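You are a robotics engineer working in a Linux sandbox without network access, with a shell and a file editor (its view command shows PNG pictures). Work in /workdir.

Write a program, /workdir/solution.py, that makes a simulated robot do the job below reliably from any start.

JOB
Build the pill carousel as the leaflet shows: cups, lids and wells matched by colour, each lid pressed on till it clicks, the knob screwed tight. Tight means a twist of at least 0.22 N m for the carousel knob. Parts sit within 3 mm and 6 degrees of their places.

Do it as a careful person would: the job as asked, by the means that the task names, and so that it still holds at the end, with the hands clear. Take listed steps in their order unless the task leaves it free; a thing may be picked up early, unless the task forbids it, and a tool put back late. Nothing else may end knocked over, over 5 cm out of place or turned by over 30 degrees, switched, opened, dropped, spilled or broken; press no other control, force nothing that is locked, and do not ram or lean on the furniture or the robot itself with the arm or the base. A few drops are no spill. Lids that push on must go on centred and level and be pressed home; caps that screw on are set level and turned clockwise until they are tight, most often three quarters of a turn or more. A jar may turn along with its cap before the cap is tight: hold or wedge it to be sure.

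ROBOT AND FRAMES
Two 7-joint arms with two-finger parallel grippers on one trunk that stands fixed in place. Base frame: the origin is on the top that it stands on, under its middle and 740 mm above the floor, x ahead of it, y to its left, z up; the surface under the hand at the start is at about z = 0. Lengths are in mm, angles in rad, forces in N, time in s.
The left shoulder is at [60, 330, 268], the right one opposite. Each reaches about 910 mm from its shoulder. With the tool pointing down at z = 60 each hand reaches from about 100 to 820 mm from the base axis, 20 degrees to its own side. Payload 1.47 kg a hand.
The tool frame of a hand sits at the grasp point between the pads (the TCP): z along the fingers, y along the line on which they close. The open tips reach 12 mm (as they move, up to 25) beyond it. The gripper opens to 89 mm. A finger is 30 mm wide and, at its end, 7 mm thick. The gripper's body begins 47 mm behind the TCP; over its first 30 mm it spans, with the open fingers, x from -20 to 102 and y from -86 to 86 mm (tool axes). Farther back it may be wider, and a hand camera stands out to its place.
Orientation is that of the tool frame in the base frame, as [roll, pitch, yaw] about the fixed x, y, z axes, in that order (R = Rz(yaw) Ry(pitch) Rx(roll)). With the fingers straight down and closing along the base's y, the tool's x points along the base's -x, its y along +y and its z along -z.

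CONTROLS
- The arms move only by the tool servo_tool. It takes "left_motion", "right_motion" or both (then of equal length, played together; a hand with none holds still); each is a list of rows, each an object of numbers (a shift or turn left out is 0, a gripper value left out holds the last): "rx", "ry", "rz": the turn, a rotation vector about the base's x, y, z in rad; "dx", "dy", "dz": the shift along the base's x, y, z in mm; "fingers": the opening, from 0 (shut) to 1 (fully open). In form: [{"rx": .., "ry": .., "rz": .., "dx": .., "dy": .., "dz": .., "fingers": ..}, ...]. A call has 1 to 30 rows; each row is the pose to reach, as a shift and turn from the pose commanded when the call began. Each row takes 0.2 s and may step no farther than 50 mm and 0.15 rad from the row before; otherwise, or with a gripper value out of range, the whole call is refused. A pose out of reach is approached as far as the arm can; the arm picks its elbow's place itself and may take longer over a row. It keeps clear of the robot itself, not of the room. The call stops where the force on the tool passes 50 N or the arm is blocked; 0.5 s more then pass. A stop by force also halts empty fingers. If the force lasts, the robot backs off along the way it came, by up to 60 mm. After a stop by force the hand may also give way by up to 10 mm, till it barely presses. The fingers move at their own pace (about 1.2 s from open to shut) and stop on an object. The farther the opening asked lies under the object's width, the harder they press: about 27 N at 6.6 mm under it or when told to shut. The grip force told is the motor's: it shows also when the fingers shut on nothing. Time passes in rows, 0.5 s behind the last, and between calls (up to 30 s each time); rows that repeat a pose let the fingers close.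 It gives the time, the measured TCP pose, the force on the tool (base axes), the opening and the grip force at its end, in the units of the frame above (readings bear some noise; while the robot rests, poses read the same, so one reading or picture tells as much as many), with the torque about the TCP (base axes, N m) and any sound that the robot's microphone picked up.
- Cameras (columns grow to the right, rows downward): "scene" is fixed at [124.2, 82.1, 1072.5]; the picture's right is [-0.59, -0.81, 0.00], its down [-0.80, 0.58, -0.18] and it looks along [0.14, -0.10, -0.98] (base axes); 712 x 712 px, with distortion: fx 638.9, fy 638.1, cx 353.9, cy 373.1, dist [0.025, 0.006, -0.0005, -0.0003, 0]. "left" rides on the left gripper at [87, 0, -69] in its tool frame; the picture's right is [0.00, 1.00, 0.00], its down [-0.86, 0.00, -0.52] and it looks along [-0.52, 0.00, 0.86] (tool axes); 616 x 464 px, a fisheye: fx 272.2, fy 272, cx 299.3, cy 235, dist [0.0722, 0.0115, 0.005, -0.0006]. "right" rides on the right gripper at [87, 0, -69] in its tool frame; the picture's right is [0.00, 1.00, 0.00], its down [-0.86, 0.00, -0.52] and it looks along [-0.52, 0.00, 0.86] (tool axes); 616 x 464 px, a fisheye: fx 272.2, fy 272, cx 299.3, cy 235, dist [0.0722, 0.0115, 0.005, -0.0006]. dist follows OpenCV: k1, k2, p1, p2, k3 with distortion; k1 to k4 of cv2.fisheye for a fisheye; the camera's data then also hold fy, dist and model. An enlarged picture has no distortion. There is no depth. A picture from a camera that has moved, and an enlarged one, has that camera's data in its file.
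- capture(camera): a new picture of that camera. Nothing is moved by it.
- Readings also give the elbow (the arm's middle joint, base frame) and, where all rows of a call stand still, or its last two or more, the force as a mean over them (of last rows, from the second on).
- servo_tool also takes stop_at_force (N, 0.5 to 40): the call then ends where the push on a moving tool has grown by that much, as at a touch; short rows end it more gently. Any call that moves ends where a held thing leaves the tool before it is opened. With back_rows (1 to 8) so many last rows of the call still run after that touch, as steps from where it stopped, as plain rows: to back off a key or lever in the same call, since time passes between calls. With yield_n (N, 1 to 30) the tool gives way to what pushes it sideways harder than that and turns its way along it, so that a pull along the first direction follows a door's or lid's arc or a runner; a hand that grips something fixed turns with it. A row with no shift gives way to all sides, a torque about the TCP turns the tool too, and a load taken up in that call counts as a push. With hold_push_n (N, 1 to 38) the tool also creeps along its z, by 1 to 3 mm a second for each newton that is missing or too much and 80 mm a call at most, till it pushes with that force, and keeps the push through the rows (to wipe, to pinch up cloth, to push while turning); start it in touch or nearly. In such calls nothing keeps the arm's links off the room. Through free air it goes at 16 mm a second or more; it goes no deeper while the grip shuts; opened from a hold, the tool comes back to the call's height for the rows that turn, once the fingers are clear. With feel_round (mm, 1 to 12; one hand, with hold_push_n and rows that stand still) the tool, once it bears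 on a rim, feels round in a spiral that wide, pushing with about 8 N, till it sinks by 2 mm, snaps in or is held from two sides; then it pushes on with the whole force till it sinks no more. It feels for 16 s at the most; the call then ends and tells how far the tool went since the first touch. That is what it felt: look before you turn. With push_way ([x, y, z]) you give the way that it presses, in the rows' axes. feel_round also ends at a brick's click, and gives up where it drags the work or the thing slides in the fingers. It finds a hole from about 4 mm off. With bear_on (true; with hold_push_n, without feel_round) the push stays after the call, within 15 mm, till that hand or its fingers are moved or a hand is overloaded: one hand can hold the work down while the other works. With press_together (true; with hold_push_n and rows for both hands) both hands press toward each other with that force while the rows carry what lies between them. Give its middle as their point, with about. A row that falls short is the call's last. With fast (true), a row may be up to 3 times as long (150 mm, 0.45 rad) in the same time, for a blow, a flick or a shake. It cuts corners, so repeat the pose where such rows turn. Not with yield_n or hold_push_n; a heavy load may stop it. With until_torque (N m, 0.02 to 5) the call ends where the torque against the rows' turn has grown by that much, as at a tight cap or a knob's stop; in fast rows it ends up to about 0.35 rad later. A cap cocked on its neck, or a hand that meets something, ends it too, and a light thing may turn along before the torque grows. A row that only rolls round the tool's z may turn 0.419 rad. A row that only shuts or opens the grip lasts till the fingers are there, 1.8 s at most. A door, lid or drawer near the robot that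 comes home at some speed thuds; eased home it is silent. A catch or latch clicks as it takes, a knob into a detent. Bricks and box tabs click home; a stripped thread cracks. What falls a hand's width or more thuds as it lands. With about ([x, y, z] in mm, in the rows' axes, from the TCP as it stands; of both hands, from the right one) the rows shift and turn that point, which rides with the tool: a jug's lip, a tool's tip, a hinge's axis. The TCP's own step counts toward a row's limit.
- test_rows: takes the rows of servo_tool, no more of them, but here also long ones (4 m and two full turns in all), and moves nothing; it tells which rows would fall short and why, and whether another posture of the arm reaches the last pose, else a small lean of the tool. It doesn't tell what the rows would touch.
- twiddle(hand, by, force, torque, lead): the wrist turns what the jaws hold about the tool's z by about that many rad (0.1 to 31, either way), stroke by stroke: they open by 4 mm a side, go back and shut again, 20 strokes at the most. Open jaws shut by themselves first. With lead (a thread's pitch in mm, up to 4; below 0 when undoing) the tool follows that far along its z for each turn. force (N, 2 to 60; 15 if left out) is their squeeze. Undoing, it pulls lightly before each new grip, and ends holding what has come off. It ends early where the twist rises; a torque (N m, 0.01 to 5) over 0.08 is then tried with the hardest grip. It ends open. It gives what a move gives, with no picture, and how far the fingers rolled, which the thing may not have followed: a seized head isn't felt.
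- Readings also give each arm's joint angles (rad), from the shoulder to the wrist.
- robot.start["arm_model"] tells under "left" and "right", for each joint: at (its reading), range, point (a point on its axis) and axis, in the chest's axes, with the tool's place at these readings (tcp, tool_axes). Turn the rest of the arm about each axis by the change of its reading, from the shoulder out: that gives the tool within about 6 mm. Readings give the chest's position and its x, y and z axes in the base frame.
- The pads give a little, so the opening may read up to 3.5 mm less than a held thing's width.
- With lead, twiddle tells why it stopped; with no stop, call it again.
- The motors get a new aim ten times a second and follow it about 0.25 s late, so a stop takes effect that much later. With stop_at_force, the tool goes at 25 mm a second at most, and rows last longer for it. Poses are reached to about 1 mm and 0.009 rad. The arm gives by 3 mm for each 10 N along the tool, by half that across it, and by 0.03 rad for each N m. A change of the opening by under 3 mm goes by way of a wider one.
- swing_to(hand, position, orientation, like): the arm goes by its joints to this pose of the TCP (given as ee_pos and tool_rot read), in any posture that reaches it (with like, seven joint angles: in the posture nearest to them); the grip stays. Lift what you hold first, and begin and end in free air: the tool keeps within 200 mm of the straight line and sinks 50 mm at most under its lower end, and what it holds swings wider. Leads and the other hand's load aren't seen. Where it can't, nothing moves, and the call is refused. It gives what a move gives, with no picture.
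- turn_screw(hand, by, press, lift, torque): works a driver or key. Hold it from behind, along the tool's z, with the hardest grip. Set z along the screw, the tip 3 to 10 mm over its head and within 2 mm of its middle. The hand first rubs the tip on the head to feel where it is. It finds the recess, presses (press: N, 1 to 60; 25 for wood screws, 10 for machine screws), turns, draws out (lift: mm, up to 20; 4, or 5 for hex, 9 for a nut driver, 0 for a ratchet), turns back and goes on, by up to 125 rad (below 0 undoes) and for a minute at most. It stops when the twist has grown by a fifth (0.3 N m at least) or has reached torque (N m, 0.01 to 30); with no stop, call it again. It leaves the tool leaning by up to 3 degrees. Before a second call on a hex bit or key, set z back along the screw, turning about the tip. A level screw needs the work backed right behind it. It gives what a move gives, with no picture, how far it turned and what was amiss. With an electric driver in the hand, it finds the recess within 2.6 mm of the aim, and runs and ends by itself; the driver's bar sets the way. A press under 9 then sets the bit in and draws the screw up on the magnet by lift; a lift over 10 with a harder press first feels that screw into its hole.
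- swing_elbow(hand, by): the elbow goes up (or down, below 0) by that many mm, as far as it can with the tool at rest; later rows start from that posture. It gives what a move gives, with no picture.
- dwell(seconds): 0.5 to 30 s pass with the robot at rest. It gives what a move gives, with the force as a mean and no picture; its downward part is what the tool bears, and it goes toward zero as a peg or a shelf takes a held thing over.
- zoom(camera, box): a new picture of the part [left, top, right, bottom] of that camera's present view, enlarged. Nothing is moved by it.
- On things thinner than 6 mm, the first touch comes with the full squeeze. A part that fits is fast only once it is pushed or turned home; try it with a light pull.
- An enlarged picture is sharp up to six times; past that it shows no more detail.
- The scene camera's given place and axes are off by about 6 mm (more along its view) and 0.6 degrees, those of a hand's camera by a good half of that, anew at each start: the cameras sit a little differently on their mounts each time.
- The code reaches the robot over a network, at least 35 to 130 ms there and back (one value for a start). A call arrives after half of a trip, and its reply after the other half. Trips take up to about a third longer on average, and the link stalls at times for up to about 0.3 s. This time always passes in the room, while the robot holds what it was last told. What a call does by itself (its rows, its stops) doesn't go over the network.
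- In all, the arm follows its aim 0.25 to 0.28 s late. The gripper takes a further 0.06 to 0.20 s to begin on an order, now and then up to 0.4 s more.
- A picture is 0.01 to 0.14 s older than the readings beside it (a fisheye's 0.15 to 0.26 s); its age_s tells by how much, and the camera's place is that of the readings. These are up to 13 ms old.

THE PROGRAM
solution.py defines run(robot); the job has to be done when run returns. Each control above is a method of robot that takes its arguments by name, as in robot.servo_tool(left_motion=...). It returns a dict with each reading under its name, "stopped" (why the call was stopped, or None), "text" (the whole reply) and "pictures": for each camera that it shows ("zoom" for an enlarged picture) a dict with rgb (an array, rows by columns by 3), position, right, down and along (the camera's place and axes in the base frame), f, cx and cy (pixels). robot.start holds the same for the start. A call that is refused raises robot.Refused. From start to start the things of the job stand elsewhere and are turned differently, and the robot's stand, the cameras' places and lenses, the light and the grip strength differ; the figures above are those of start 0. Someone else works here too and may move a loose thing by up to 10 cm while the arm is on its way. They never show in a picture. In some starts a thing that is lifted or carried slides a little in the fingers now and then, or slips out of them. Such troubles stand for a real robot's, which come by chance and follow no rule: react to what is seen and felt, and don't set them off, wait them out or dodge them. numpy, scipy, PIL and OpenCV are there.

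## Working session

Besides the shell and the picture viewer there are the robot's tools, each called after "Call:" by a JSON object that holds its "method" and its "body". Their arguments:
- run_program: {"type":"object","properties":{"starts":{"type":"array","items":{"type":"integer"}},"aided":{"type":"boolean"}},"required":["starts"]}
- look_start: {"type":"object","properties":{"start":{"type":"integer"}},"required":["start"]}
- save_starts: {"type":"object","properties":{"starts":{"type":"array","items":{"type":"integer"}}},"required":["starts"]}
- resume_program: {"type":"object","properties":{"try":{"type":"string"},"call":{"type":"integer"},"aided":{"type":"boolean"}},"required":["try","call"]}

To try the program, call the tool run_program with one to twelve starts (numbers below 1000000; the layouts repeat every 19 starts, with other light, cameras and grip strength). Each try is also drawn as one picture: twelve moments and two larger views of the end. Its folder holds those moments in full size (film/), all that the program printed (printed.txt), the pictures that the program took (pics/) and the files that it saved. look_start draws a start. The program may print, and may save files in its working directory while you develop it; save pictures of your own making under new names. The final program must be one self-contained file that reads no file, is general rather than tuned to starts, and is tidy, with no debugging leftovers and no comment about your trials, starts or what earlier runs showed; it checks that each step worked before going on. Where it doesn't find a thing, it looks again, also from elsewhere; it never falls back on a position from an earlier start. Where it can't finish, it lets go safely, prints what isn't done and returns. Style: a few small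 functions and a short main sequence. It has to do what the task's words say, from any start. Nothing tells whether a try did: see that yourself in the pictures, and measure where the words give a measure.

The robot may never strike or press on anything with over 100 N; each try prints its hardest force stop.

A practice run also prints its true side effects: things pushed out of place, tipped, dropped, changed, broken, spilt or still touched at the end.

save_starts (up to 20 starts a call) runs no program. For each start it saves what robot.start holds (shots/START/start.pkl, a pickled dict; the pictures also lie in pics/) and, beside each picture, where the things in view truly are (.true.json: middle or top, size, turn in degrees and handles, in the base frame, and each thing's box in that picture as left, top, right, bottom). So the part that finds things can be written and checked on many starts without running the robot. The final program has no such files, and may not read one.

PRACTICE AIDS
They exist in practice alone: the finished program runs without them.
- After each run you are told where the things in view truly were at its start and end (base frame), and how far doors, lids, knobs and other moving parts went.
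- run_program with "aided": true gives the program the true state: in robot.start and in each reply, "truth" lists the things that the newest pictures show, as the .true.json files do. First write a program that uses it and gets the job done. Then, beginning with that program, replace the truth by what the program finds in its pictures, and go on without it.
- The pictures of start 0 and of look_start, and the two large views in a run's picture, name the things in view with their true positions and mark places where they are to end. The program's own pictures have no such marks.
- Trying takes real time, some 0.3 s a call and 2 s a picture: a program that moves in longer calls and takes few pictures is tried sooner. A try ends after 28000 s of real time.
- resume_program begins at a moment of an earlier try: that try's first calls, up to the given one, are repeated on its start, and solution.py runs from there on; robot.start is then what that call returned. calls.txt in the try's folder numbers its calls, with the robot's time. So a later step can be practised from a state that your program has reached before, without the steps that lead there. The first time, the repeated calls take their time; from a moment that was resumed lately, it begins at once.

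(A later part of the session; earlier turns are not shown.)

```bash
cd /workdir; ls; wc -l src/*; cat build.sh; cat src/a_head.py src/b_kin.py src/c_view.py
```

```text
armfit.py
build.sh
cal.pkl
e1.py
e2.py
e3.py
ed.py
exp.py
exp_acc.py
fit0.py
geo.py
kin.py
lib.py
mkexp.sh
mont.py
off.py
old
pics
proj.py
runs
shots
solution.py
src
start0
summ.sh
t1.py
t2.py
t3.py
t4.py
t5.py
t6.py
t7.py
t8.py
t9.py
t_cal.py
t_det.py
t_det2.py
t_grip.py
t_plan.py
t_room.py
t_wood.py
v
   48 src/a_head.py
   76 src/b_kin.py
  147 src/c_view.py
  177 src/d_parts.py
   63 src/e_room.py
  161 src/f_hand.py
   33 src/g_job.py
  303 src/h_steps.py
  210 src/i_fall.py
   64 src/k_knob.py
   46 src/m_main.py
   48 src/z_exp.py
 1376 total
cat /workdir/src/[a-z]_*.py > /workdir/solution.py
"""Builds the pill carousel with two arms and their hand cameras. Lengths in mm, angles in rad."""
from contextlib import suppress
from dataclasses import dataclass, replace
from functools import cached_property
from itertools import product

import cv2
import numpy as np
from scipy.ndimage import map_coordinates, maximum_filter
from scipy.optimize import differential_evolution, least_squares
from scipy.spatial.transform import Rotation
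import pickle, time  #DBG
np.set_printoptions(precision=2, suppress=True, linewidth=200)  #DBG

UP = np.array([0.0, 0.0, 1.0])


class Trouble(Exception):
    """A step did not work."""


def turn_z(angle):
    c, s = np.cos(angle), np.sin(angle)
    return np.array([[c, -s, 0], [s, c, 0], [0, 0, 1]])


def turn_y(angle):
    c, s = np.cos(angle), np.sin(angle)
    return np.array([[c, 0, s], [0, 1, 0], [-s, 0, c]])


def wrap(angle):
    return (angle + np.pi) % (2 * np.pi) - np.pi


def heading(angle):
    return np.stack([np.cos(angle), np.sin(angle), np.zeros_like(angle)], -1)


def bearing(vector):
    return np.arctan2(vector[1], vector[0])


def pointing_down(yaw, tilt=0.0):
    """The tool's axes with the fingers down; it looks along yaw, and a positive tilt lifts the camera."""
    return turn_z(yaw) @ turn_y(np.pi + tilt)


# ---------------------------------------------------------------- the shape of an arm

UPPER_ARM, FOREARM, WRIST = np.array([[52.5, 0, 293], [-77.5, 0, 342.5], [-76, 0, 246.8]])
TUCKED = (345, 335)   # reach and height of a hand that is drawn in
FINGER_TIP = 24.2     # how far the nearly shut tips reach beyond the TCP
LINKS = [             # the right arm as capsules: joint frame, two ends, radius
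    (0, (0, 0, -200), (0, 0, -60), 55), (0, (0, -15, 0), (0, 90, 0), 52),
    (1, (0, 85, 50), (0, 70, 100), 52), (1, (0, 30, 130), (0, 0, 200), 50),
    (2, (-30, 10, -50), (0, 25, 0), 52), (3, (0, -30, 0), (0, -85, 0), 52),
    (3, (-40, -80, 20), (-77, -60, 70), 52), (3, (-77, -25, 110), (-77, 0, 190), 48),
    (4, (0, -30, -110), (0, -68, 0), 42), (5, (0, -20, 0), (0, 25, 0), 46),
    (5, (-76, 0, -20), (-76, 0, 95), 46)]


def joint_frames(hand, q):
    """Axes and origin of each joint's frame; the last is the tool's."""
    side = hand.side
    r1 = turn_z(side * q[0])
    r2 = r1 @ turn_y(q[1])
    r3 = r2 @ turn_z(side * q[2])
    r4 = r3 @ turn_y(q[3])
    r5 = r4 @ turn_z(side * q[4])
    r6 = r5 @ turn_y(q[5])
    elbow = hand.shoulder + r3 @ UPPER_ARM
    wrist = elbow + r4 @ FOREARM
    return [(r1, hand.shoulder), (r2, hand.shoulder), (r3, elbow), (r4, elbow), (r5, wrist), (r6, wrist),
            (r6 @ turn_z(side * q[6] + np.pi), wrist + r6 @ WRIST)]


def posture(hand, position, axes, swivel=0.0):
    """Elbow-up joint angles for a tool pose, the wrist swivelled out of the arm's plane; None if out of reach."""
    side, azimuth = hand.side, bearing(position - hand.shoulder)
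    roll = wrap(swivel - bearing(axes.T @ heading(azimuth)))
    r6 = axes @ turn_z(np.pi - roll)
    to_wrist = position - r6 @ WRIST - hand.shoulder
    upper, fore = np.linalg.norm(UPPER_ARM), np.linalg.norm(FOREARM)
    bend = (to_wrist @ to_wrist - upper ** 2 - fore ** 2) / (2 * upper * fore)
    if abs(bend) > 1:
        return None
    q4 = np.arccos(bend) + np.arctan2(*UPPER_ARM[::2]) - np.arctan2(*FOREARM[::2])
    v, w = turn_y(-q4) @ UPPER_ARM + FOREARM, r6.T @ to_wrist
    if abs(w[1]) > abs(v[0]):
        return None
    q5 = np.arcsin(-w[1] / v[0])
    q6 = wrap(np.arctan2(v[0] * np.cos(q5), v[2]) - np.arctan2(w[0], w[2]))
    m = r6 @ turn_y(-q6) @ turn_z(-q5) @ turn_y(-q4)
    k = 1 if m[:, 2] @ heading(azimuth) > 0 else -1
    q = np.array([side * bearing(k * m[:, 2]), k * np.arccos(m[2, 2]), side * np.arctan2(k * m[2, 1], -k * m[2, 0]),
                  q4, side * q5, q6, side * roll])
    return q if (q > hand.limits[:, 0] + 0.06).all() and (q < hand.limits[:, 1] - 0.06).all() else None


def arm_balls(hand, q):
    """The arm as rows of x, y, z, radius, from the shoulder out."""
    frames = joint_frames(hand, q)
    return np.vstack([np.c_[np.linspace(a, b, 3) * (1, hand.side, 1) @ frames[k][0].T + frames[k][1], [radius] * 3]
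                      for k, a, b, radius in LINKS])


def gripper_balls(position, axes, gap):
    """The gripper with its camera as rows of x, y, z, radius."""
    half = gap / 2
    tip = np.sqrt(55 ** 2 - (half - 9) ** 2) - 30
    finger = [(x, half + out, tip - back, radius) for x in (-9.5, 0, 9.5)
              for out, back, radius in ((3.5, 5.5, 5.5), (6, 17, 7.5), (8, 30, 9))]
    finger += [(0, half + 13, tip - 48, 15), (0, half / 2 + 46, -62 + (45 - half) / 3, 15), (0, 30, -80, 35)]
    balls = np.array(finger + [(x, -y, z, radius) for x, y, z, radius in finger]
                     + [(0, 0, -125, 46), (-42, 0, -98, 26), (87, 0, -71, 25), (58, 0, -100, 20)])
    return np.c_[balls[:, :3] @ axes.T + position, balls[:, 3]]


def ball_distance(these, those):
    between = np.linalg.norm(these[:, None, :3] - those[:, :3], axis=-1)
    return (between - these[:, 3:] - those[:, 3]).min()


# ---------------------------------------------------------------- pictures

def tint(rgb):
    """Colour without brightness: the log ratios red/green and green/blue."""
    return -np.diff(np.log(rgb + 4), axis=-1)


def grid(low, high, step):
    """Points on the table between two corners, x along the rows."""
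    x, y = np.mgrid[low[0]:high[0]:step, low[1]:high[1]:step]
    return np.stack([x, y, 0 * x], -1).astype(float)


def to_pixels(lens, rays):
    """Where rays, given in the camera's axes, fall in its picture."""
    radial = np.hypot(rays[..., 0], rays[..., 1]) + 1e-9
    if lens.get('model') == 'fisheye':
        angle = np.minimum(np.arctan2(radial, rays[..., 2]), 1.5)
        scale = angle * np.polyval([*lens['dist'][::-1], 1], angle ** 2) / radial
    else:
        scale = 1 / np.maximum(rays[..., 2], 1)
    return rays[..., :2] * scale[..., None] * (lens['f'], lens.get('fy', lens['f'])) + (lens['cx'], lens['cy'])


class View:
    """A hand camera's picture, placed by the tool's pose and the camera's mount."""

    def __init__(self, hand, picture):
        self.hand, self.lens = hand, picture
        self.tcp, self.axes, self.gap = hand.position, hand.axes, hand.gap
        self.rgb = cv2.GaussianBlur(picture['rgb'].astype(np.float32), (0, 0), 0.8)

    @property
    def eye(self):
        return self.tcp + self.axes @ self.hand.mount[:3]

    def pixels(self, points):
        camera = self.axes @ Rotation.from_rotvec(self.hand.mount[3:]).as_matrix()
        return to_pixels(self.lens, (points - self.eye) @ camera)

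    def sample(self, points, image=None):
        """The picture (or an image of its size) at a 2D array of points in the room; 0 outside of it."""
        return cv2.remap(self.rgb if image is None else image, self.pixels(points).astype(np.float32), None,
                         cv2.INTER_LINEAR)

    @cached_property
    def unhidden(self):
        """1 where the picture shows the room, 0 on the gripper and outside of the lens's circle."""
        mask = (self.rgb.max(-1) > 8).astype(np.uint8)
        for *centre, radius in gripper_balls(self.tcp, self.axes, self.gap)[:-2]:
            if (centre - self.tcp) @ self.axes[:, 2] > -90:
                size = self.lens['f'] * (radius + 3) / np.linalg.norm(centre - self.eye)
                cv2.circle(mask, self.pixels(np.array(centre)).astype(int).tolist(), int(size), 0, -1)
        return cv2.erode(mask, np.ones((5, 5)), borderValue=0)

    def table(self):
        """1 where the picture shows bare table."""
        bare = (np.abs(tint(self.rgb) - self.hand.table_tint) < (0.09, 0.22)).all(-1)
        return cv2.morphologyEx(bare * self.unhidden, cv2.MORPH_OPEN, np.ones((3, 3)))

    def table_light(self):
        """The brightness of the bare table, in this picture or else in the hand's first."""
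        table = self.table() > 0
        return np.median(self.rgb.mean(-1)[table]) + 1 if table.mean() > 0.02 else self.hand.first_view.table_light()


def ring_evidence(views, points, radius, height):
    """For each point of a grid, how well the views show the edge of a level circle over it (up to 1)."""
    step = points[1, 0, 0] - points[0, 0, 0]
    offsets = np.arange(-(radius // step) - 2, radius // step + 3) * step
    spoke = offsets[:, None] + 1j * offsets
    ring = np.exp(-((abs(spoke) - radius) / step) ** 2)
    kernel = ring / ring.sum() * np.exp(2j * np.angle(spoke))
    total, weights = 0, 0.5
    for view in views:
        colour = view.sample(points + height * UP)
        layers = np.dstack([2 * tint(colour), np.log(colour.mean(-1) + 4)])
        slope = np.gradient(layers, axis=0) + 1j * np.gradient(layers, axis=1)
        edge = (slope ** 2).sum(-1) / ((abs(slope) ** 2).sum(-1) + 0.07 ** 2)
        score = cv2.filter2D(edge.real, -1, kernel.real) + cv2.filter2D(edge.imag, -1, kernel.imag)
        seen = cv2.filter2D(view.sample(points + height * UP, view.unhidden) * 1.0, -1, abs(kernel))
        weight = (seen > 0.6) * (400 / np.linalg.norm(points - view.eye, axis=-1).clip(350)) ** 3
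        total, weights = total + weight * score, weights + weight
    return total / weights


def peaks(evidence, points, least):
    """The evidence's peaks and their points, best first."""
    top = (evidence == maximum_filter(evidence, 9)) & (evidence > least)
    return sorted(zip(evidence[top], points[top]), key=lambda peak: -peak[0])


FAR, NEAR, BOTH = 1, -1, 0   # the side of a circle, seen from the camera, that makes a clean edge


def outline(circles):
    """Points round circles (x, y, z, radius, side), each with its outward direction and the circle's side."""
    rows = [(np.array([x, y, z]) + radius * outward, outward, side) for x, y, z, radius, side in circles
            for outward in heading(np.linspace(0, 2 * np.pi, 48 if radius < 50 else 144, endpoint=False))]
    return tuple(np.array(column) for column in zip(*rows))


def placed(points, pose):
    """Points of a thing in the room, for its pose: x, y, z, yaw, and its lean about the room's x and y."""
    return points @ (Rotation.from_rotvec([*pose[4:], 0]).as_matrix() @ turn_z(pose[3])).T + pose[:3]


def find_edges(view, shape, pose, reach):
    """Looks across a thing's outline for the strongest edge; gives the points, their edge pixels and normals."""
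    points, outward, side = shape
    here = placed(points, pose)
    facing = ((placed(points + outward, pose) - here) * (here - view.eye)).sum(1)
    pixel = view.pixels(here)
    along = view.pixels(placed(points + 0.1 * np.cross(UP, outward), pose)) - pixel
    normal = along[:, ::-1] * (1, -1) / np.linalg.norm(along, axis=1, keepdims=True)
    scale = np.linalg.norm(view.pixels(here + view.axes[:, 1]) - pixel, axis=1)[:, None]   # pixels per mm
    offsets = np.linspace(-reach, reach, 41)
    line = pixel[:, None] + (offsets * scale)[..., None] * normal[:, None]
    colours = np.dstack([map_coordinates(layer, line.T[::-1], order=1, cval=np.nan).T for layer in view.rgb.T.swapaxes(1, 2)])
    slope = np.linalg.norm(np.gradient(colours, offsets, axis=1), axis=-1)
    wanted = (facing * side >= 0) & np.isfinite(slope).all(1) & (view.sample(here[None], view.unhidden)[0] > 0)
    best = np.nan_to_num(slope).argmax(1)
    found = wanted & (best > 0) & (best < 40) & (slope.max(1) > 5)
    return points[found], line[found, best[found]], (normal / scale)[found], wanted.sum()


def misfit(view, edges, pose):
    """How far, in mm, the edges that were found lie from the outline."""
    points, pixels, normals, _ = edges
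    return ((view.pixels(placed(points, pose)) - pixels) * normals).sum(1)


def fit_outline(view, shape, pose, free, reaches=(3, 2, 1.2, 1.2)):
    """Moves the free numbers of a pose till the outline lies on edges; gives it and the share that does."""
    pose = np.array(pose, float)

    def errors(values):
        pose[free] = values
        return np.r_[misfit(view, edges, pose), 0.02 * (values - first) / size]

    first, size = pose[free], np.repeat([1, 0.02], 3)[free]
    for reach in reaches:
        edges = find_edges(view, shape, pose, reach)
        pose[free] = least_squares(errors, pose[free], loss='cauchy', f_scale=reach / 5, x_scale=size).x
    return pose, (abs(misfit(view, edges, pose)) < 0.4).sum() / max(edges[-1], 20)
```

```bash
cd /workdir; cat src/d_parts.py src/e_room.py
```

```text
# ---------------------------------------------------------------- the parts

SHADES = {   # tint, and brightness against the table; the colours in the wells' order, clockwise
    'red': (1.3, 0.1, -0.2), 'orange': (0.65, 1.15, 0.05), 'yellow': (0.15, 1.55, 0.25), 'green': (-1.0, 0.7, -0.3),
    'blue': (-0.6, -0.65, -0.1), 'purple': (0.55, -0.8, -0.15), 'pink': (0.45, -0.2, 0.4), 'grey': (0, -0.03, -0.1),
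    'white': (0, 0, 0.7), 'black': (-0.03, -0.07, -1.0)}
COLOURS = list(SHADES)[:8]
BASE_RADIUS, WELL_CIRCLE, DISC_TOP, POST_TOP, PITCH = 105.7, 68, 12, 100, 1.25
COVER_RADIUS, NOTCH_HALF = 92, np.pi / 8


@dataclass(frozen=True)
class Kind:
    name: str
    radius: float   # of its top, where it is gripped
    height: float
    tips: float     # how far over its underside the finger tips stay
    entry: float    # height of its underside where it meets what it goes into or onto
    seat: float     # the same in its place
    edges: tuple    # height, radius and clean side of the circles that outline it
    hollow: tuple   # radius of its opening, and the end that has it (1 the top, -1 the underside)
    thread: float = 0   # the last part of its way, which it is screwed


CUP = Kind('cup', 17, 42, 21, 28, 14, ((41.4, 16.85, FAR), (42.1, 14.1, NEAR), (1.4, 16.8, NEAR)), (14.1, 1))
LID = Kind('lid', 20.3, 13, 2.3, 56, 46, ((12.4, 20.25, BOTH), (1, 20.1, NEAR)), (17.3, -1))
SLEEVE = Kind('sleeve', 12, 52, 30, POST_TOP, 14, ((52, 12, BOTH), (0, 12, NEAR)), ())
COVER = Kind('cover', 16, 25, 7, POST_TOP, 66, ((25, 16, BOTH), (4.5, COVER_RADIUS, FAR)), ())
KNOB = Kind('knob', 16.7, 21, 6, POST_TOP, 91, ((21, 16.7, FAR), (0, 16.7, NEAR)), (5, -1), thread=7.4)


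def shade(view, centre, radius):
    """Tint and brightness of a level ring in a view, against the table round it."""
    around = heading(np.arange(24) * np.pi / 12)[None]
    ring, table = view.sample(centre + radius * around)[0], view.sample(centre * (1, 1, 0) + (radius + 28) * around)[0]
    return np.r_[np.median(tint(ring), axis=0) - view.hand.white, np.log((np.median(ring.mean(1)) + 1) / (np.median(table.mean(1)) + 1))]


@dataclass(eq=False)
class Part:
    kind: Kind
    colour: str
    pose: np.ndarray = None   # of the middle of its underside; the cover's yaw points at its notch
    fallen: bool = False      # it may not be upright

    def __str__(self):
        return f'the {self.colour} {self.kind.name}'

    def outline(self):
        return outline([(0, 0, *edge) for edge in self.kind.edges])

    def cylinders(self, colours=SHADES):
        if self.pose is None or self.colour not in colours:
            return []
        x, y, z = self.pose[:3]
        return [(x, y, self.kind.radius, z + self.kind.height)] + [(x, y, COVER_RADIUS, z + 4)] * (self.kind is COVER)

    def colour_error(self, views, foot):
        """How far the look of a top over this foot is from this part's."""
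        centre, radius = foot + self.kind.height * UP, self.kind.radius - (1.5 if self.kind is CUP else 4)
        shades = [shade(view, centre, radius) for view in views
                  if view.sample(centre[None, None], view.unhidden) and np.linalg.norm(view.eye - centre) < 750]
        if not shades:
            return 9
        errors = {colour: np.linalg.norm((np.median(shades, axis=0) - SHADES[colour]) * (1, 1, 0.6))
                  for colour in (COLOURS if self.colour in COLOURS else [self.colour])}
        return 3 * errors[self.colour] - 2 * min(errors.values())

    def notch(self, view, pose):
        """The yaw at which the light rim of the cover's notch shows best."""
        def brightness(shift, yaw):
            sides = [np.linspace(46, 88, 15)[:, None] * heading(angle) + shift * heading(angle + np.pi / 2) + 2 * UP
                     for angle in (-NOTCH_HALF, NOTCH_HALF)]
            return np.log(view.sample(placed(np.array(sides), np.r_[pose[:3], yaw, pose[4:]])).min(-1) + 10)

        return max(np.radians(np.arange(-180, 180, 0.5)), key=lambda yaw: np.clip(
            brightness(0, yaw) - np.maximum(brightness(-2.5, yaw), brightness(2.5, yaw)), -0.1, 0.2).sum())

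    def locate(self, view):
        """The part's exact pose in a close view; None if it is not there."""
        fits = [fit_outline(view, self.outline(), self.pose + np.r_[shift, 0, 0, 0, 0], [0, 1])
                for shift in ((0, 0), (4, 0), (-4, 0), (0, 4), (0, -4))]
        found, share = max(fits, key=lambda fit: fit[1])
        self.note = (round(float(share), 2), round(float(self.colour_error([view], found[:3])), 2))  #DBG
        return found if share > 0.45 and self.colour_error([view], found[:3]) < 1 else None


def find_parts(views, wanted, taken, points):
    """Gives the wanted parts the places on this grid that suit their shape and colour best, outside of these cylinders."""
    offers = []
    for kind in {part.kind for part in wanted}:
        evidence = ring_evidence(views, points, *((COVER_RADIUS, 2) if kind is COVER else (kind.radius, kind.height)))
        for strength, foot in peaks(evidence, points, 0.3)[:40]:
            offers += [(strength - 0.5 * part.colour_error(views, foot), part, foot) for part in wanted if part.kind is kind]
    for merit, part, foot in sorted(offers, key=lambda offer: -offer[0]):
        if merit > 0.1 and part.pose is None and all(np.hypot(x - foot[0], y - foot[1]) > r + 10 for x, y, r, _ in taken):
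            part.pose = np.r_[foot, 0, 0, 0]
            taken = taken + part.cylinders()
            part.merit = merit  #DBG


class Base:
    """The carousel's base with the parts fitted to it; its own x axis points at the red well."""

    def __init__(self):
        self.pose, self.fitted = np.zeros(6), []

    @staticmethod
    def spot(colour):
        """The well of a colour, or else the post, in the base's own axes."""
        return WELL_CIRCLE * heading(-COLOURS.index(colour) * np.pi / 4) if colour in COLOURS else np.zeros(3)

    def seat(self, part):
        """The pose in which a part belongs."""
        return np.r_[placed(self.spot(part.colour) + part.kind.seat * UP, self.pose), self.pose[3:]]

    def rim(self, colour):
        """The circles that show of a well or the post, or of what is on it; the first is the outer rim."""
        x, y, _ = self.spot(colour)
        for part in self.fitted[::-1]:
            if part.colour == colour:
                return [(x, y, z + part.kind.seat, radius, side) for z, radius, side in part.kind.edges if z > 5]
        return [(x, y, 27.5, 20.7, FAR), (x, y, 25.8, 17.55, NEAR)] if colour in COLOURS else []

    def outline(self):
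        return outline([(0, 0, DISC_TOP, BASE_RADIUS, FAR)] + [circle for colour in (*COLOURS, 'white') for circle in self.rim(colour)])

    def cylinders(self, colours=SHADES):
        wells = [(*placed(self.spot(colour), self.pose)[:2], 20.7, 30) for colour in COLOURS if colour in colours]
        on_it = [cylinder for part in self.fitted for cylinder in replace(part, pose=self.seat(part)).cylinders(colours)]
        return [(*self.pose[:2], BASE_RADIUS, DISC_TOP), (*self.pose[:2], 5, POST_TOP)] * ('white' in colours) + wells + on_it

    def colour_match(self, view, pose):
        """How well the rims' colours, for this pose, agree with what they should be (up to 1)."""
        around = heading(np.arange(12) * np.pi / 6)
        rims = np.array([(x, y, z) + (radius - 1.5) * around for x, y, z, radius, _ in (self.rim(c)[0] for c in COLOURS)])
        seen, tints = tint(view.sample(placed(rims, pose))), np.array([SHADES[colour][:2] for colour in COLOURS])
        seen, tints = seen - seen.mean((0, 1)), (tints - tints.mean(0))[:, None].repeat(12, 1)
        return (seen * tints).sum() / (np.linalg.norm(seen) * np.linalg.norm(tints) + 1e-9)

    def locate(self, view, free=(0, 1, 3)):
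        """The base's pose in a view: where it was, else nearby; None if it is not in sight."""
        pose, share = fit_outline(view, self.outline(), self.pose, list(free))
        if share < 0.7 or self.colour_match(view, pose) < 0.6:
            points = grid(self.pose[:2] - 250, self.pose[:2] + 250, 2)
            anew = np.r_[points.reshape(-1, 3)[ring_evidence([view], points, BASE_RADIUS, DISC_TOP).argmax()], 0, 0, 0]
            anew, _ = fit_outline(view, outline([(0, 0, DISC_TOP, BASE_RADIUS, FAR)]), anew, [k for k in free if k < 3], (5, 3))
            anew[3] = max(np.radians(np.arange(-180, 180)), key=lambda yaw: self.colour_match(view, np.r_[anew[:3], yaw, 0, 0]))
            pose, share = max((pose, share), fit_outline(view, self.outline(), anew, list(free), (2, 1.5, 1.2, 1.2)),
                              key=lambda fit: fit[1] + self.colour_match(view, fit[0]))
        self.note = (round(float(share), 2), round(float(self.colour_match(view, pose)), 2))  #DBG
        return pose if share > 0.25 and self.colour_match(view, pose) > 0.45 else None


def calibrate(hand, views, base):
    """Fits the camera's mount, and the base's pose, so that these views of the base agree."""
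    shape, given = base.outline(), hand.mount.copy()
    poses = [base.locate(view, free=(0, 1, 2, 3)) for view in views]
    if len(views) < 3 or any(pose is None for pose in poses):
        return False

    def errors(values):
        hand.mount, base.pose[[0, 1, 3]] = values[:6], values[6:]
        return np.concatenate([misfit(view, found, base.pose) for view, found in zip(views, edges)]
                              + [(hand.mount - given) * np.repeat([0.03, 20], 3)])

    values = np.r_[given, poses[0][[0, 1, 3]]]
    for spread in (2, 0.25):
        edges = [find_edges(view, shape, pose, 1.2) for view, pose in zip(views, poses)]
        values = least_squares(errors, values, loss='cauchy', f_scale=spread, x_scale=[1, 1, 1, .004, .004, .004, 1, 1, .01]).x
        poses = [base.pose] * len(views)
    errors(values)
    print('  mount', hand.name, (hand.mount - given) * np.repeat([1, 1000], 3), base.pose, np.array([(abs(misfit(view, found, base.pose)) < 0.4).sum() / found[-1] for view, found in zip(views, edges)]))  #DBG
    hand.white = np.median(tint(views[0].sample(placed(30 * heading(np.arange(24.0))[None] + DISC_TOP * UP, base.pose))[0]), axis=0)
    return all((abs(misfit(view, found, base.pose)) < 0.4).sum() > 0.5 * found[-1] for view, found in zip(views, edges))


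# ---------------------------------------------------------------- the room

FIXTURES = [(60, 330, 63, 14), (60, -330, 63, 14), (-10, 330, 35, 70), (-10, -330, 35, 70),   # the arms' feet
            (0, 0, 58, 30), (10, 0, 45, 115), (55, 0, 40, 115), (-20, 0, 45, 1000), (-80, 0, 45, 1000)]   # the mast


class Room:
    """What a hand may not hit: the walls round the table, and upright cylinders (x, y, radius, top) on it."""
    STEP, LEVELS = 8, np.arange(0, 300, 20)

    def __init__(self, views, things):
        self.points = grid((-160, -1000), (1000, 1000), self.STEP)
        self.free = np.zeros((len(self.LEVELS), *self.points.shape[:2]), bool)
        self.things, self.clutter = things, None
        self.carve(views)
        _, labels, sizes, _ = cv2.connectedComponentsWithStats(self.free[0].astype(np.uint8))
        table = self.points[labels == 1 + sizes[1:, cv2.CC_STAT_AREA].argmax()]
        self.back, self.right = table[:, 0].max(), table[:, 1].min()
        self.list_clutter()

    def carve(self, views):
        """Frees the space through which these views see bare table."""
        for view in views:
            table = view.table()
            self.free |= [view.sample(self.points + level * UP, table) > 0 for level in self.LEVELS]

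    def list_clutter(self):
        """Turns what stands on the table, apart from the parts and the robot, into cylinders."""
        x, y = self.points[..., 0], self.points[..., 1]
        top = np.cumprod(~self.free, axis=0).sum(0) * 20.0 * (x < self.back - 16) * (y > self.right + 16)
        for px, py, radius, height in [c for thing in self.things for c in thing.cylinders()]:
            distance = np.hypot(x - px, y - py)
            top[(distance < radius + 10) | (distance < radius + height + 10) & (top < height + 30)] = 0
        from_arm = np.hypot(x - 60, abs(y) - 330)
        top[from_arm < 220] = top[from_arm < 220].clip(0, 120)
        top[(from_arm < 90) | (x < 100) & (abs(y) < 70)] = 0

        def broad(cells, size):
            return cv2.morphologyEx(cells.astype(np.uint8), cv2.MORPH_OPEN, np.ones(size), borderValue=0)

        leaflet = cv2.dilate(broad((top > 0) & (x > 400) & (y < 200), (7, 37)), np.ones((3, 9))) * (top > 0)
        top[leaflet > 0] = (np.cumsum(leaflet, 0) * self.STEP * 2.3).clip(0, 300)[leaflet > 0]   # it leans back
        boxes = broad((top > 0) & (leaflet == 0) & (x > 150) & (from_arm > 220), (17, 17))
        top[cv2.dilate(boxes, np.ones((19, 7))) > 0] = 300   # a box may have a clear lid that stands open
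        cells = np.dstack([x - self.STEP / 2, y - self.STEP / 2, 0 * x + self.STEP, cv2.dilate(top, np.ones((2, 2)))])
        self.clutter = cells[::2, ::2][cells[::2, ::2, 3] > 0]

    def core(self):
        """The middles of the clutter's cylinders: what is seen there is no part of the carousel."""
        return [(x, y, 0, top) for x, y, _, top in self.clutter]

    def clearance(self, balls, without=None):
        """The least distance from these balls to the walls and to the things on the table."""
        things = np.vstack([self.clutter, FIXTURES, *(c for thing in self.things if thing is not without for c in thing.cylinders())])
        margin = things[:, 2:3] + balls[:, 3].max() + 40
        things = things[((things[:, :2] + margin > balls[:, :2].min(0)) & (things[:, :2] - margin < balls[:, :2].max(0))).all(1)]
        beside = np.linalg.norm(balls[:, None, :2] - things[:, :2], axis=-1) - things[:, 2]
        above = balls[:, 2:3] - things[:, 3]
        apart = np.hypot(beside.clip(0), above.clip(0)) + np.maximum(beside, above).clip(None, 0)
        walls = np.minimum(self.back - balls[:, 0], balls[:, 1] - self.right)
        return (np.minimum(apart.min(1, initial=np.inf), walls) - balls[:, 3]).min()
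```

```bash
cd /workdir; cat src/f_hand.py src/g_job.py
```

```text
# ---------------------------------------------------------------- moving

HOVER = 175   # height of the TCP on its way: what it carries clears the post and the clutter
ROOMY = 12    # more clearance than this is of no further use


class Hand:
    """One arm with its gripper and camera."""

    def __init__(self, job, name):
        self.job, self.name, self.side = job, name, 1 if name == 'right' else -1
        self.shoulder = np.array([60.0, -330 * self.side, 268])
        self.limits = np.array(job.robot.start['arm_model'][name]['range'])
        self.lens = lens = job.robot.start['pictures'][name]
        camera = self.axes.T @ np.c_[lens['right'], lens['down'], lens['along']]
        self.mount = np.r_[(lens['position'] - self.position) @ self.axes, Rotation.from_matrix(camera).as_rotvec()]
        self.first_view = View(self, lens)
        work_area = grid((150, -450), (500, 300), 10)
        seen = self.first_view.sample(work_area, self.first_view.unhidden) > 0
        self.table_tint = np.median(tint(self.first_view.sample(work_area)[seen]), axis=0)
        self.white = np.zeros(2)
        self.held, self.grip = None, None   # the part in the hand; its foot and yaw against the tool, and the tool's tilt
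        self.rest = self.joints             # the posture in which this arm waits while the other works
        self.commanded = self.position, self.axes

    def reading(self, what):
        return np.array(self.job.reply[f'{self.name}_{what}'], float)

    position = property(lambda self: self.reading('ee_pos'))
    axes = property(lambda self: Rotation.from_euler('xyz', self.reading('tool_rot')).as_matrix())
    joints = property(lambda self: self.reading('joint angles'))
    gap = property(lambda self: float(self.reading('finger_gap')))
    yaw = property(lambda self: bearing(-self.axes[:, 0]))
    resting = property(lambda self: abs(self.joints - self.rest).max() < 0.1)
    other = property(lambda self: next(hand for hand in self.job.hands if hand is not self))

    def balls(self, q, gap=None):
        """The arm and the gripper in a posture."""
        axes, position = joint_frames(self, q)[-1]
        return np.vstack([arm_balls(self, q), gripper_balls(position, axes, self.gap if gap is None else gap)])

    def load_balls(self, q):
        """What the hand holds, in a posture."""
        axes, position = joint_frames(self, q)[-1]
        foot, radius = position + axes @ self.grip[:3], self.held.kind.radius
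        rim = [np.r_[foot + (COVER_RADIUS - 5) * heading(angle), 8] for angle in np.arange(0, 6.2, 0.25)]
        return np.array([np.r_[foot + radius * UP / 2, radius]] + rim * (self.held.kind is COVER))

    def clearance(self, q, gap=None, without=None):
        """How far the arm in this posture keeps from the room, from itself and from the other arm."""
        balls = self.balls(q, gap)
        balls[:3 * len(LINKS), 3] += 8
        body = balls[balls[:, 3] > 10]
        return min(ROOMY, self.job.room.clearance(balls[6:], without), (body[:, 2] - body[:, 3]).min() - 3,
                   ball_distance(balls[27:], balls[:12]) + 8, ball_distance(balls, self.other.balls(self.other.rest)) - 5)

    def carrying_clearance(self, q):
        return min(self.clearance(q), self.job.room.clearance(self.load_balls(q)) if self.held else ROOMY)

    def drawn_in(self, q, reach, height):
        """The posture with the hand at this reach and height, at the bearing and roll of another; None if there is none."""
        way = heading(bearing(joint_frames(self, q)[-1][1] - self.shoulder))
        via = posture(self, self.shoulder * (1, 1, 0) + reach * way + height * UP, pointing_down(bearing(-way)))
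        return None if via is None else np.r_[via[:6], q[6]]

    def clear_ways(self, goal):
        """The clear ways to a posture, as lists of postures: direct, with the hand drawn in, or by a random detour."""
        start, random = self.joints, self.job.random
        enough = min(self.carrying_clearance(start), self.carrying_clearance(goal), 9) - 4
        lowest = min(self.position[2], HOVER) - 35

        def clear(postures):
            steps = [q for a, b in zip(postures, postures[1:]) for q in np.linspace(a, b, 2 + int(abs(b - a).max() / 0.06))]
            return all(joint_frames(self, q)[-1][1][2] > lowest and self.carrying_clearance(q) > enough
                       for q in random.permutation(steps))

        detours = [[]]
        for reach, height in TUCKED, (430, 270), (300, 260):
            out, middle, back = (self.drawn_in(q, reach, height) for q in (start, (start + goal) / 2, goal))
            detours += [out], [back], [middle], [out, back]
        for spread in np.linspace(0, 0.5, 300):
            via = start + random.random(7) * (goal - start) + random.normal(0, spread, 7)
            detours.append([via.clip(self.limits[:, 0] + 0.1, self.limits[:, 1] - 0.1)])
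        return ([*vias, goal] for vias in detours if all(via is not None for via in vias) and clear([start, *vias, goal]))

    def travel(self, *goals):
        """Swings to the first of these postures to which there is a clear way."""
        self.other.retire()
        way = next((way for goal in goals for way in self.clear_ways(goal)), None)
        if way is None:
            raise Trouble(f'the {self.name} arm has no clear way')
        for q in way:
            axes, position = joint_frames(self, q)[-1]
            self.job.call('swing_to', hand=self.name, position=position.tolist(), like=q.tolist(),
                          orientation=Rotation.from_matrix(axes).as_euler('xyz').tolist())
            arrived = np.linalg.norm(self.position - position) < 10 and not self.job.reply['stopped']
            self.commanded = (position, axes) if arrived else (self.position, self.axes)
            self.check_held()
            if not arrived:
                raise Trouble(f'the {self.name} arm stopped on its way')

    def check_held(self):
        part = self.held
        if part and not -4 < self.gap - 2 * part.kind.radius < 2:
            self.held = None
            raise Trouble(f'{part} is not in the fingers')

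    def visit(self, position, yaw):
        """Goes to a pose with the fingers down, if it is clear; tells whether it did."""
        q = posture(self, position, pointing_down(yaw))
        if q is not None and self.clearance(q) > 5:
            self.travel(q)
            return True
        return False

    def choose_rest(self):
        """Waits from now on with the hand drawn in, as far to its own side as the walls allow."""
        for way in heading(-self.side * np.arange(0.7, -0.5, -0.1)):
            q = posture(self, self.shoulder * (1, 1, 0) + TUCKED[0] * way + TUCKED[1] * UP, pointing_down(bearing(-way)))
            if q is not None and self.job.room.clearance(self.balls(q)[6:]) > 20:
                self.travel(q)
                break
        self.rest = self.joints

    def retire(self):
        if not self.resting:
            self.travel(self.rest)
            self.rest = self.joints

    def move(self, position=None, axes=None, gap=None, step=40, pause=0, **options):
        """Moves the TCP in a straight line, in rows of this step, and sets the opening; gives the reply."""
        goal = [old if new is None else new.copy() for old, new in zip(self.commanded, (position, axes))]
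        shift, turn = goal[0] - self.commanded[0], Rotation.from_matrix(goal[1] @ self.commanded[1].T).as_rotvec()
        count = int(np.clip(max(np.linalg.norm(shift) / step, np.linalg.norm(turn) / 0.12) + 1, 1, 30 - pause))
        rows = [dict(zip(('dx', 'dy', 'dz', 'rx', 'ry', 'rz'), (np.r_[shift, turn] * min(k / count, 1)).tolist()))
                for k in range(1, count + pause + 1)]
        if gap is not None:
            rows = [dict(row, fingers=min(gap / 89, 1)) for row in rows]
        before = self.commanded[0], self.joints  #DBG
        reply = self.job.call('servo_tool', **{f'{self.name}_motion': rows}, **options)
        self.job.moves.append((self.name, reply['time'], shift, turn, len(rows), options, *before, self.position, self.joints, bool(reply['stopped']), self.reading('wrist_force')))  #DBG
        self.commanded = (self.position, self.axes) if reply['stopped'] or 'hold_push_n' in options else goal
        self.check_held()
        return reply

    def lift(self):
        self.move(np.r_[self.commanded[0][:2], max(HOVER, self.position[2])], step=20)

    def look(self, centre=None, radius=None):
        """A whole picture, or an enlarged one of a ball of this radius."""
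        self.job.settle()
        self.job.calls += 1  #DBG
        if centre is None:
            return View(self, self.job.robot.capture(camera=self.name)['pictures'][self.name])
        wide = View(self, self.lens)
        middle, half = wide.pixels(centre), 1.1 * self.lens['f'] * radius / np.linalg.norm(centre - wide.eye)
        size = self.lens['rgb'].shape[1::-1]
        box = np.r_[np.clip(middle - half, 0, np.subtract(size, 60)), np.clip(middle + half, 60, size)]
        return View(self, self.job.robot.zoom(camera=self.name, box=box.astype(int).tolist())['pictures']['zoom'])


class Job:
    """The robot, its latest readings and what it knows of the table."""

    def __init__(self, robot):
        self.robot, self.reply, self.settled = robot, robot.start, True
        self.hands = [Hand(self, 'right'), Hand(self, 'left')]
        self.base, self.room = Base(), Room([hand.first_view for hand in self.hands], [])
        order = 'green yellow orange red grey pink purple blue'.split()
        self.parts = [Part(kind, colour) for kind in (CUP, LID) for colour in order]
        self.parts += [Part(SLEEVE, 'white'), Part(COVER, 'white'), Part(KNOB, 'black')]
        self.failures, self.random = 0, np.random.default_rng(0)   # after a failure, the choice of grips is shuffled
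        self.log, self.moves, self.calls = [], [], 0  #DBG

    loose = property(lambda self: [part for part in self.parts if part not in self.base.fitted])

    def call(self, control, **arguments):
        self.calls += 1  #DBG
        try:
            self.reply, self.settled = getattr(self.robot, control)(**arguments), control == 'dwell'
        except self.robot.Refused as refusal:
            raise Trouble(f'{control} was refused: {refusal}') from None
        for line in self.reply['text'].split('\n'):  #DBG
            if not line.startswith(('left_', 'right_', 'time', 'chest', 'left joints', 'right joints', 'hardest', 'stops so')) and 'grew' not in line and 'changed by as much' not in line and 'snap' not in line: print('   >', self.reply['time'], control, line[:200])  #DBG
        return self.reply

    def settle(self):
        if not self.settled:
            self.call('dwell', seconds=0.5)

    def table_grid(self):
        return grid((-130, self.room.right), (self.room.back, self.base.pose[1] + 620), 2)
```

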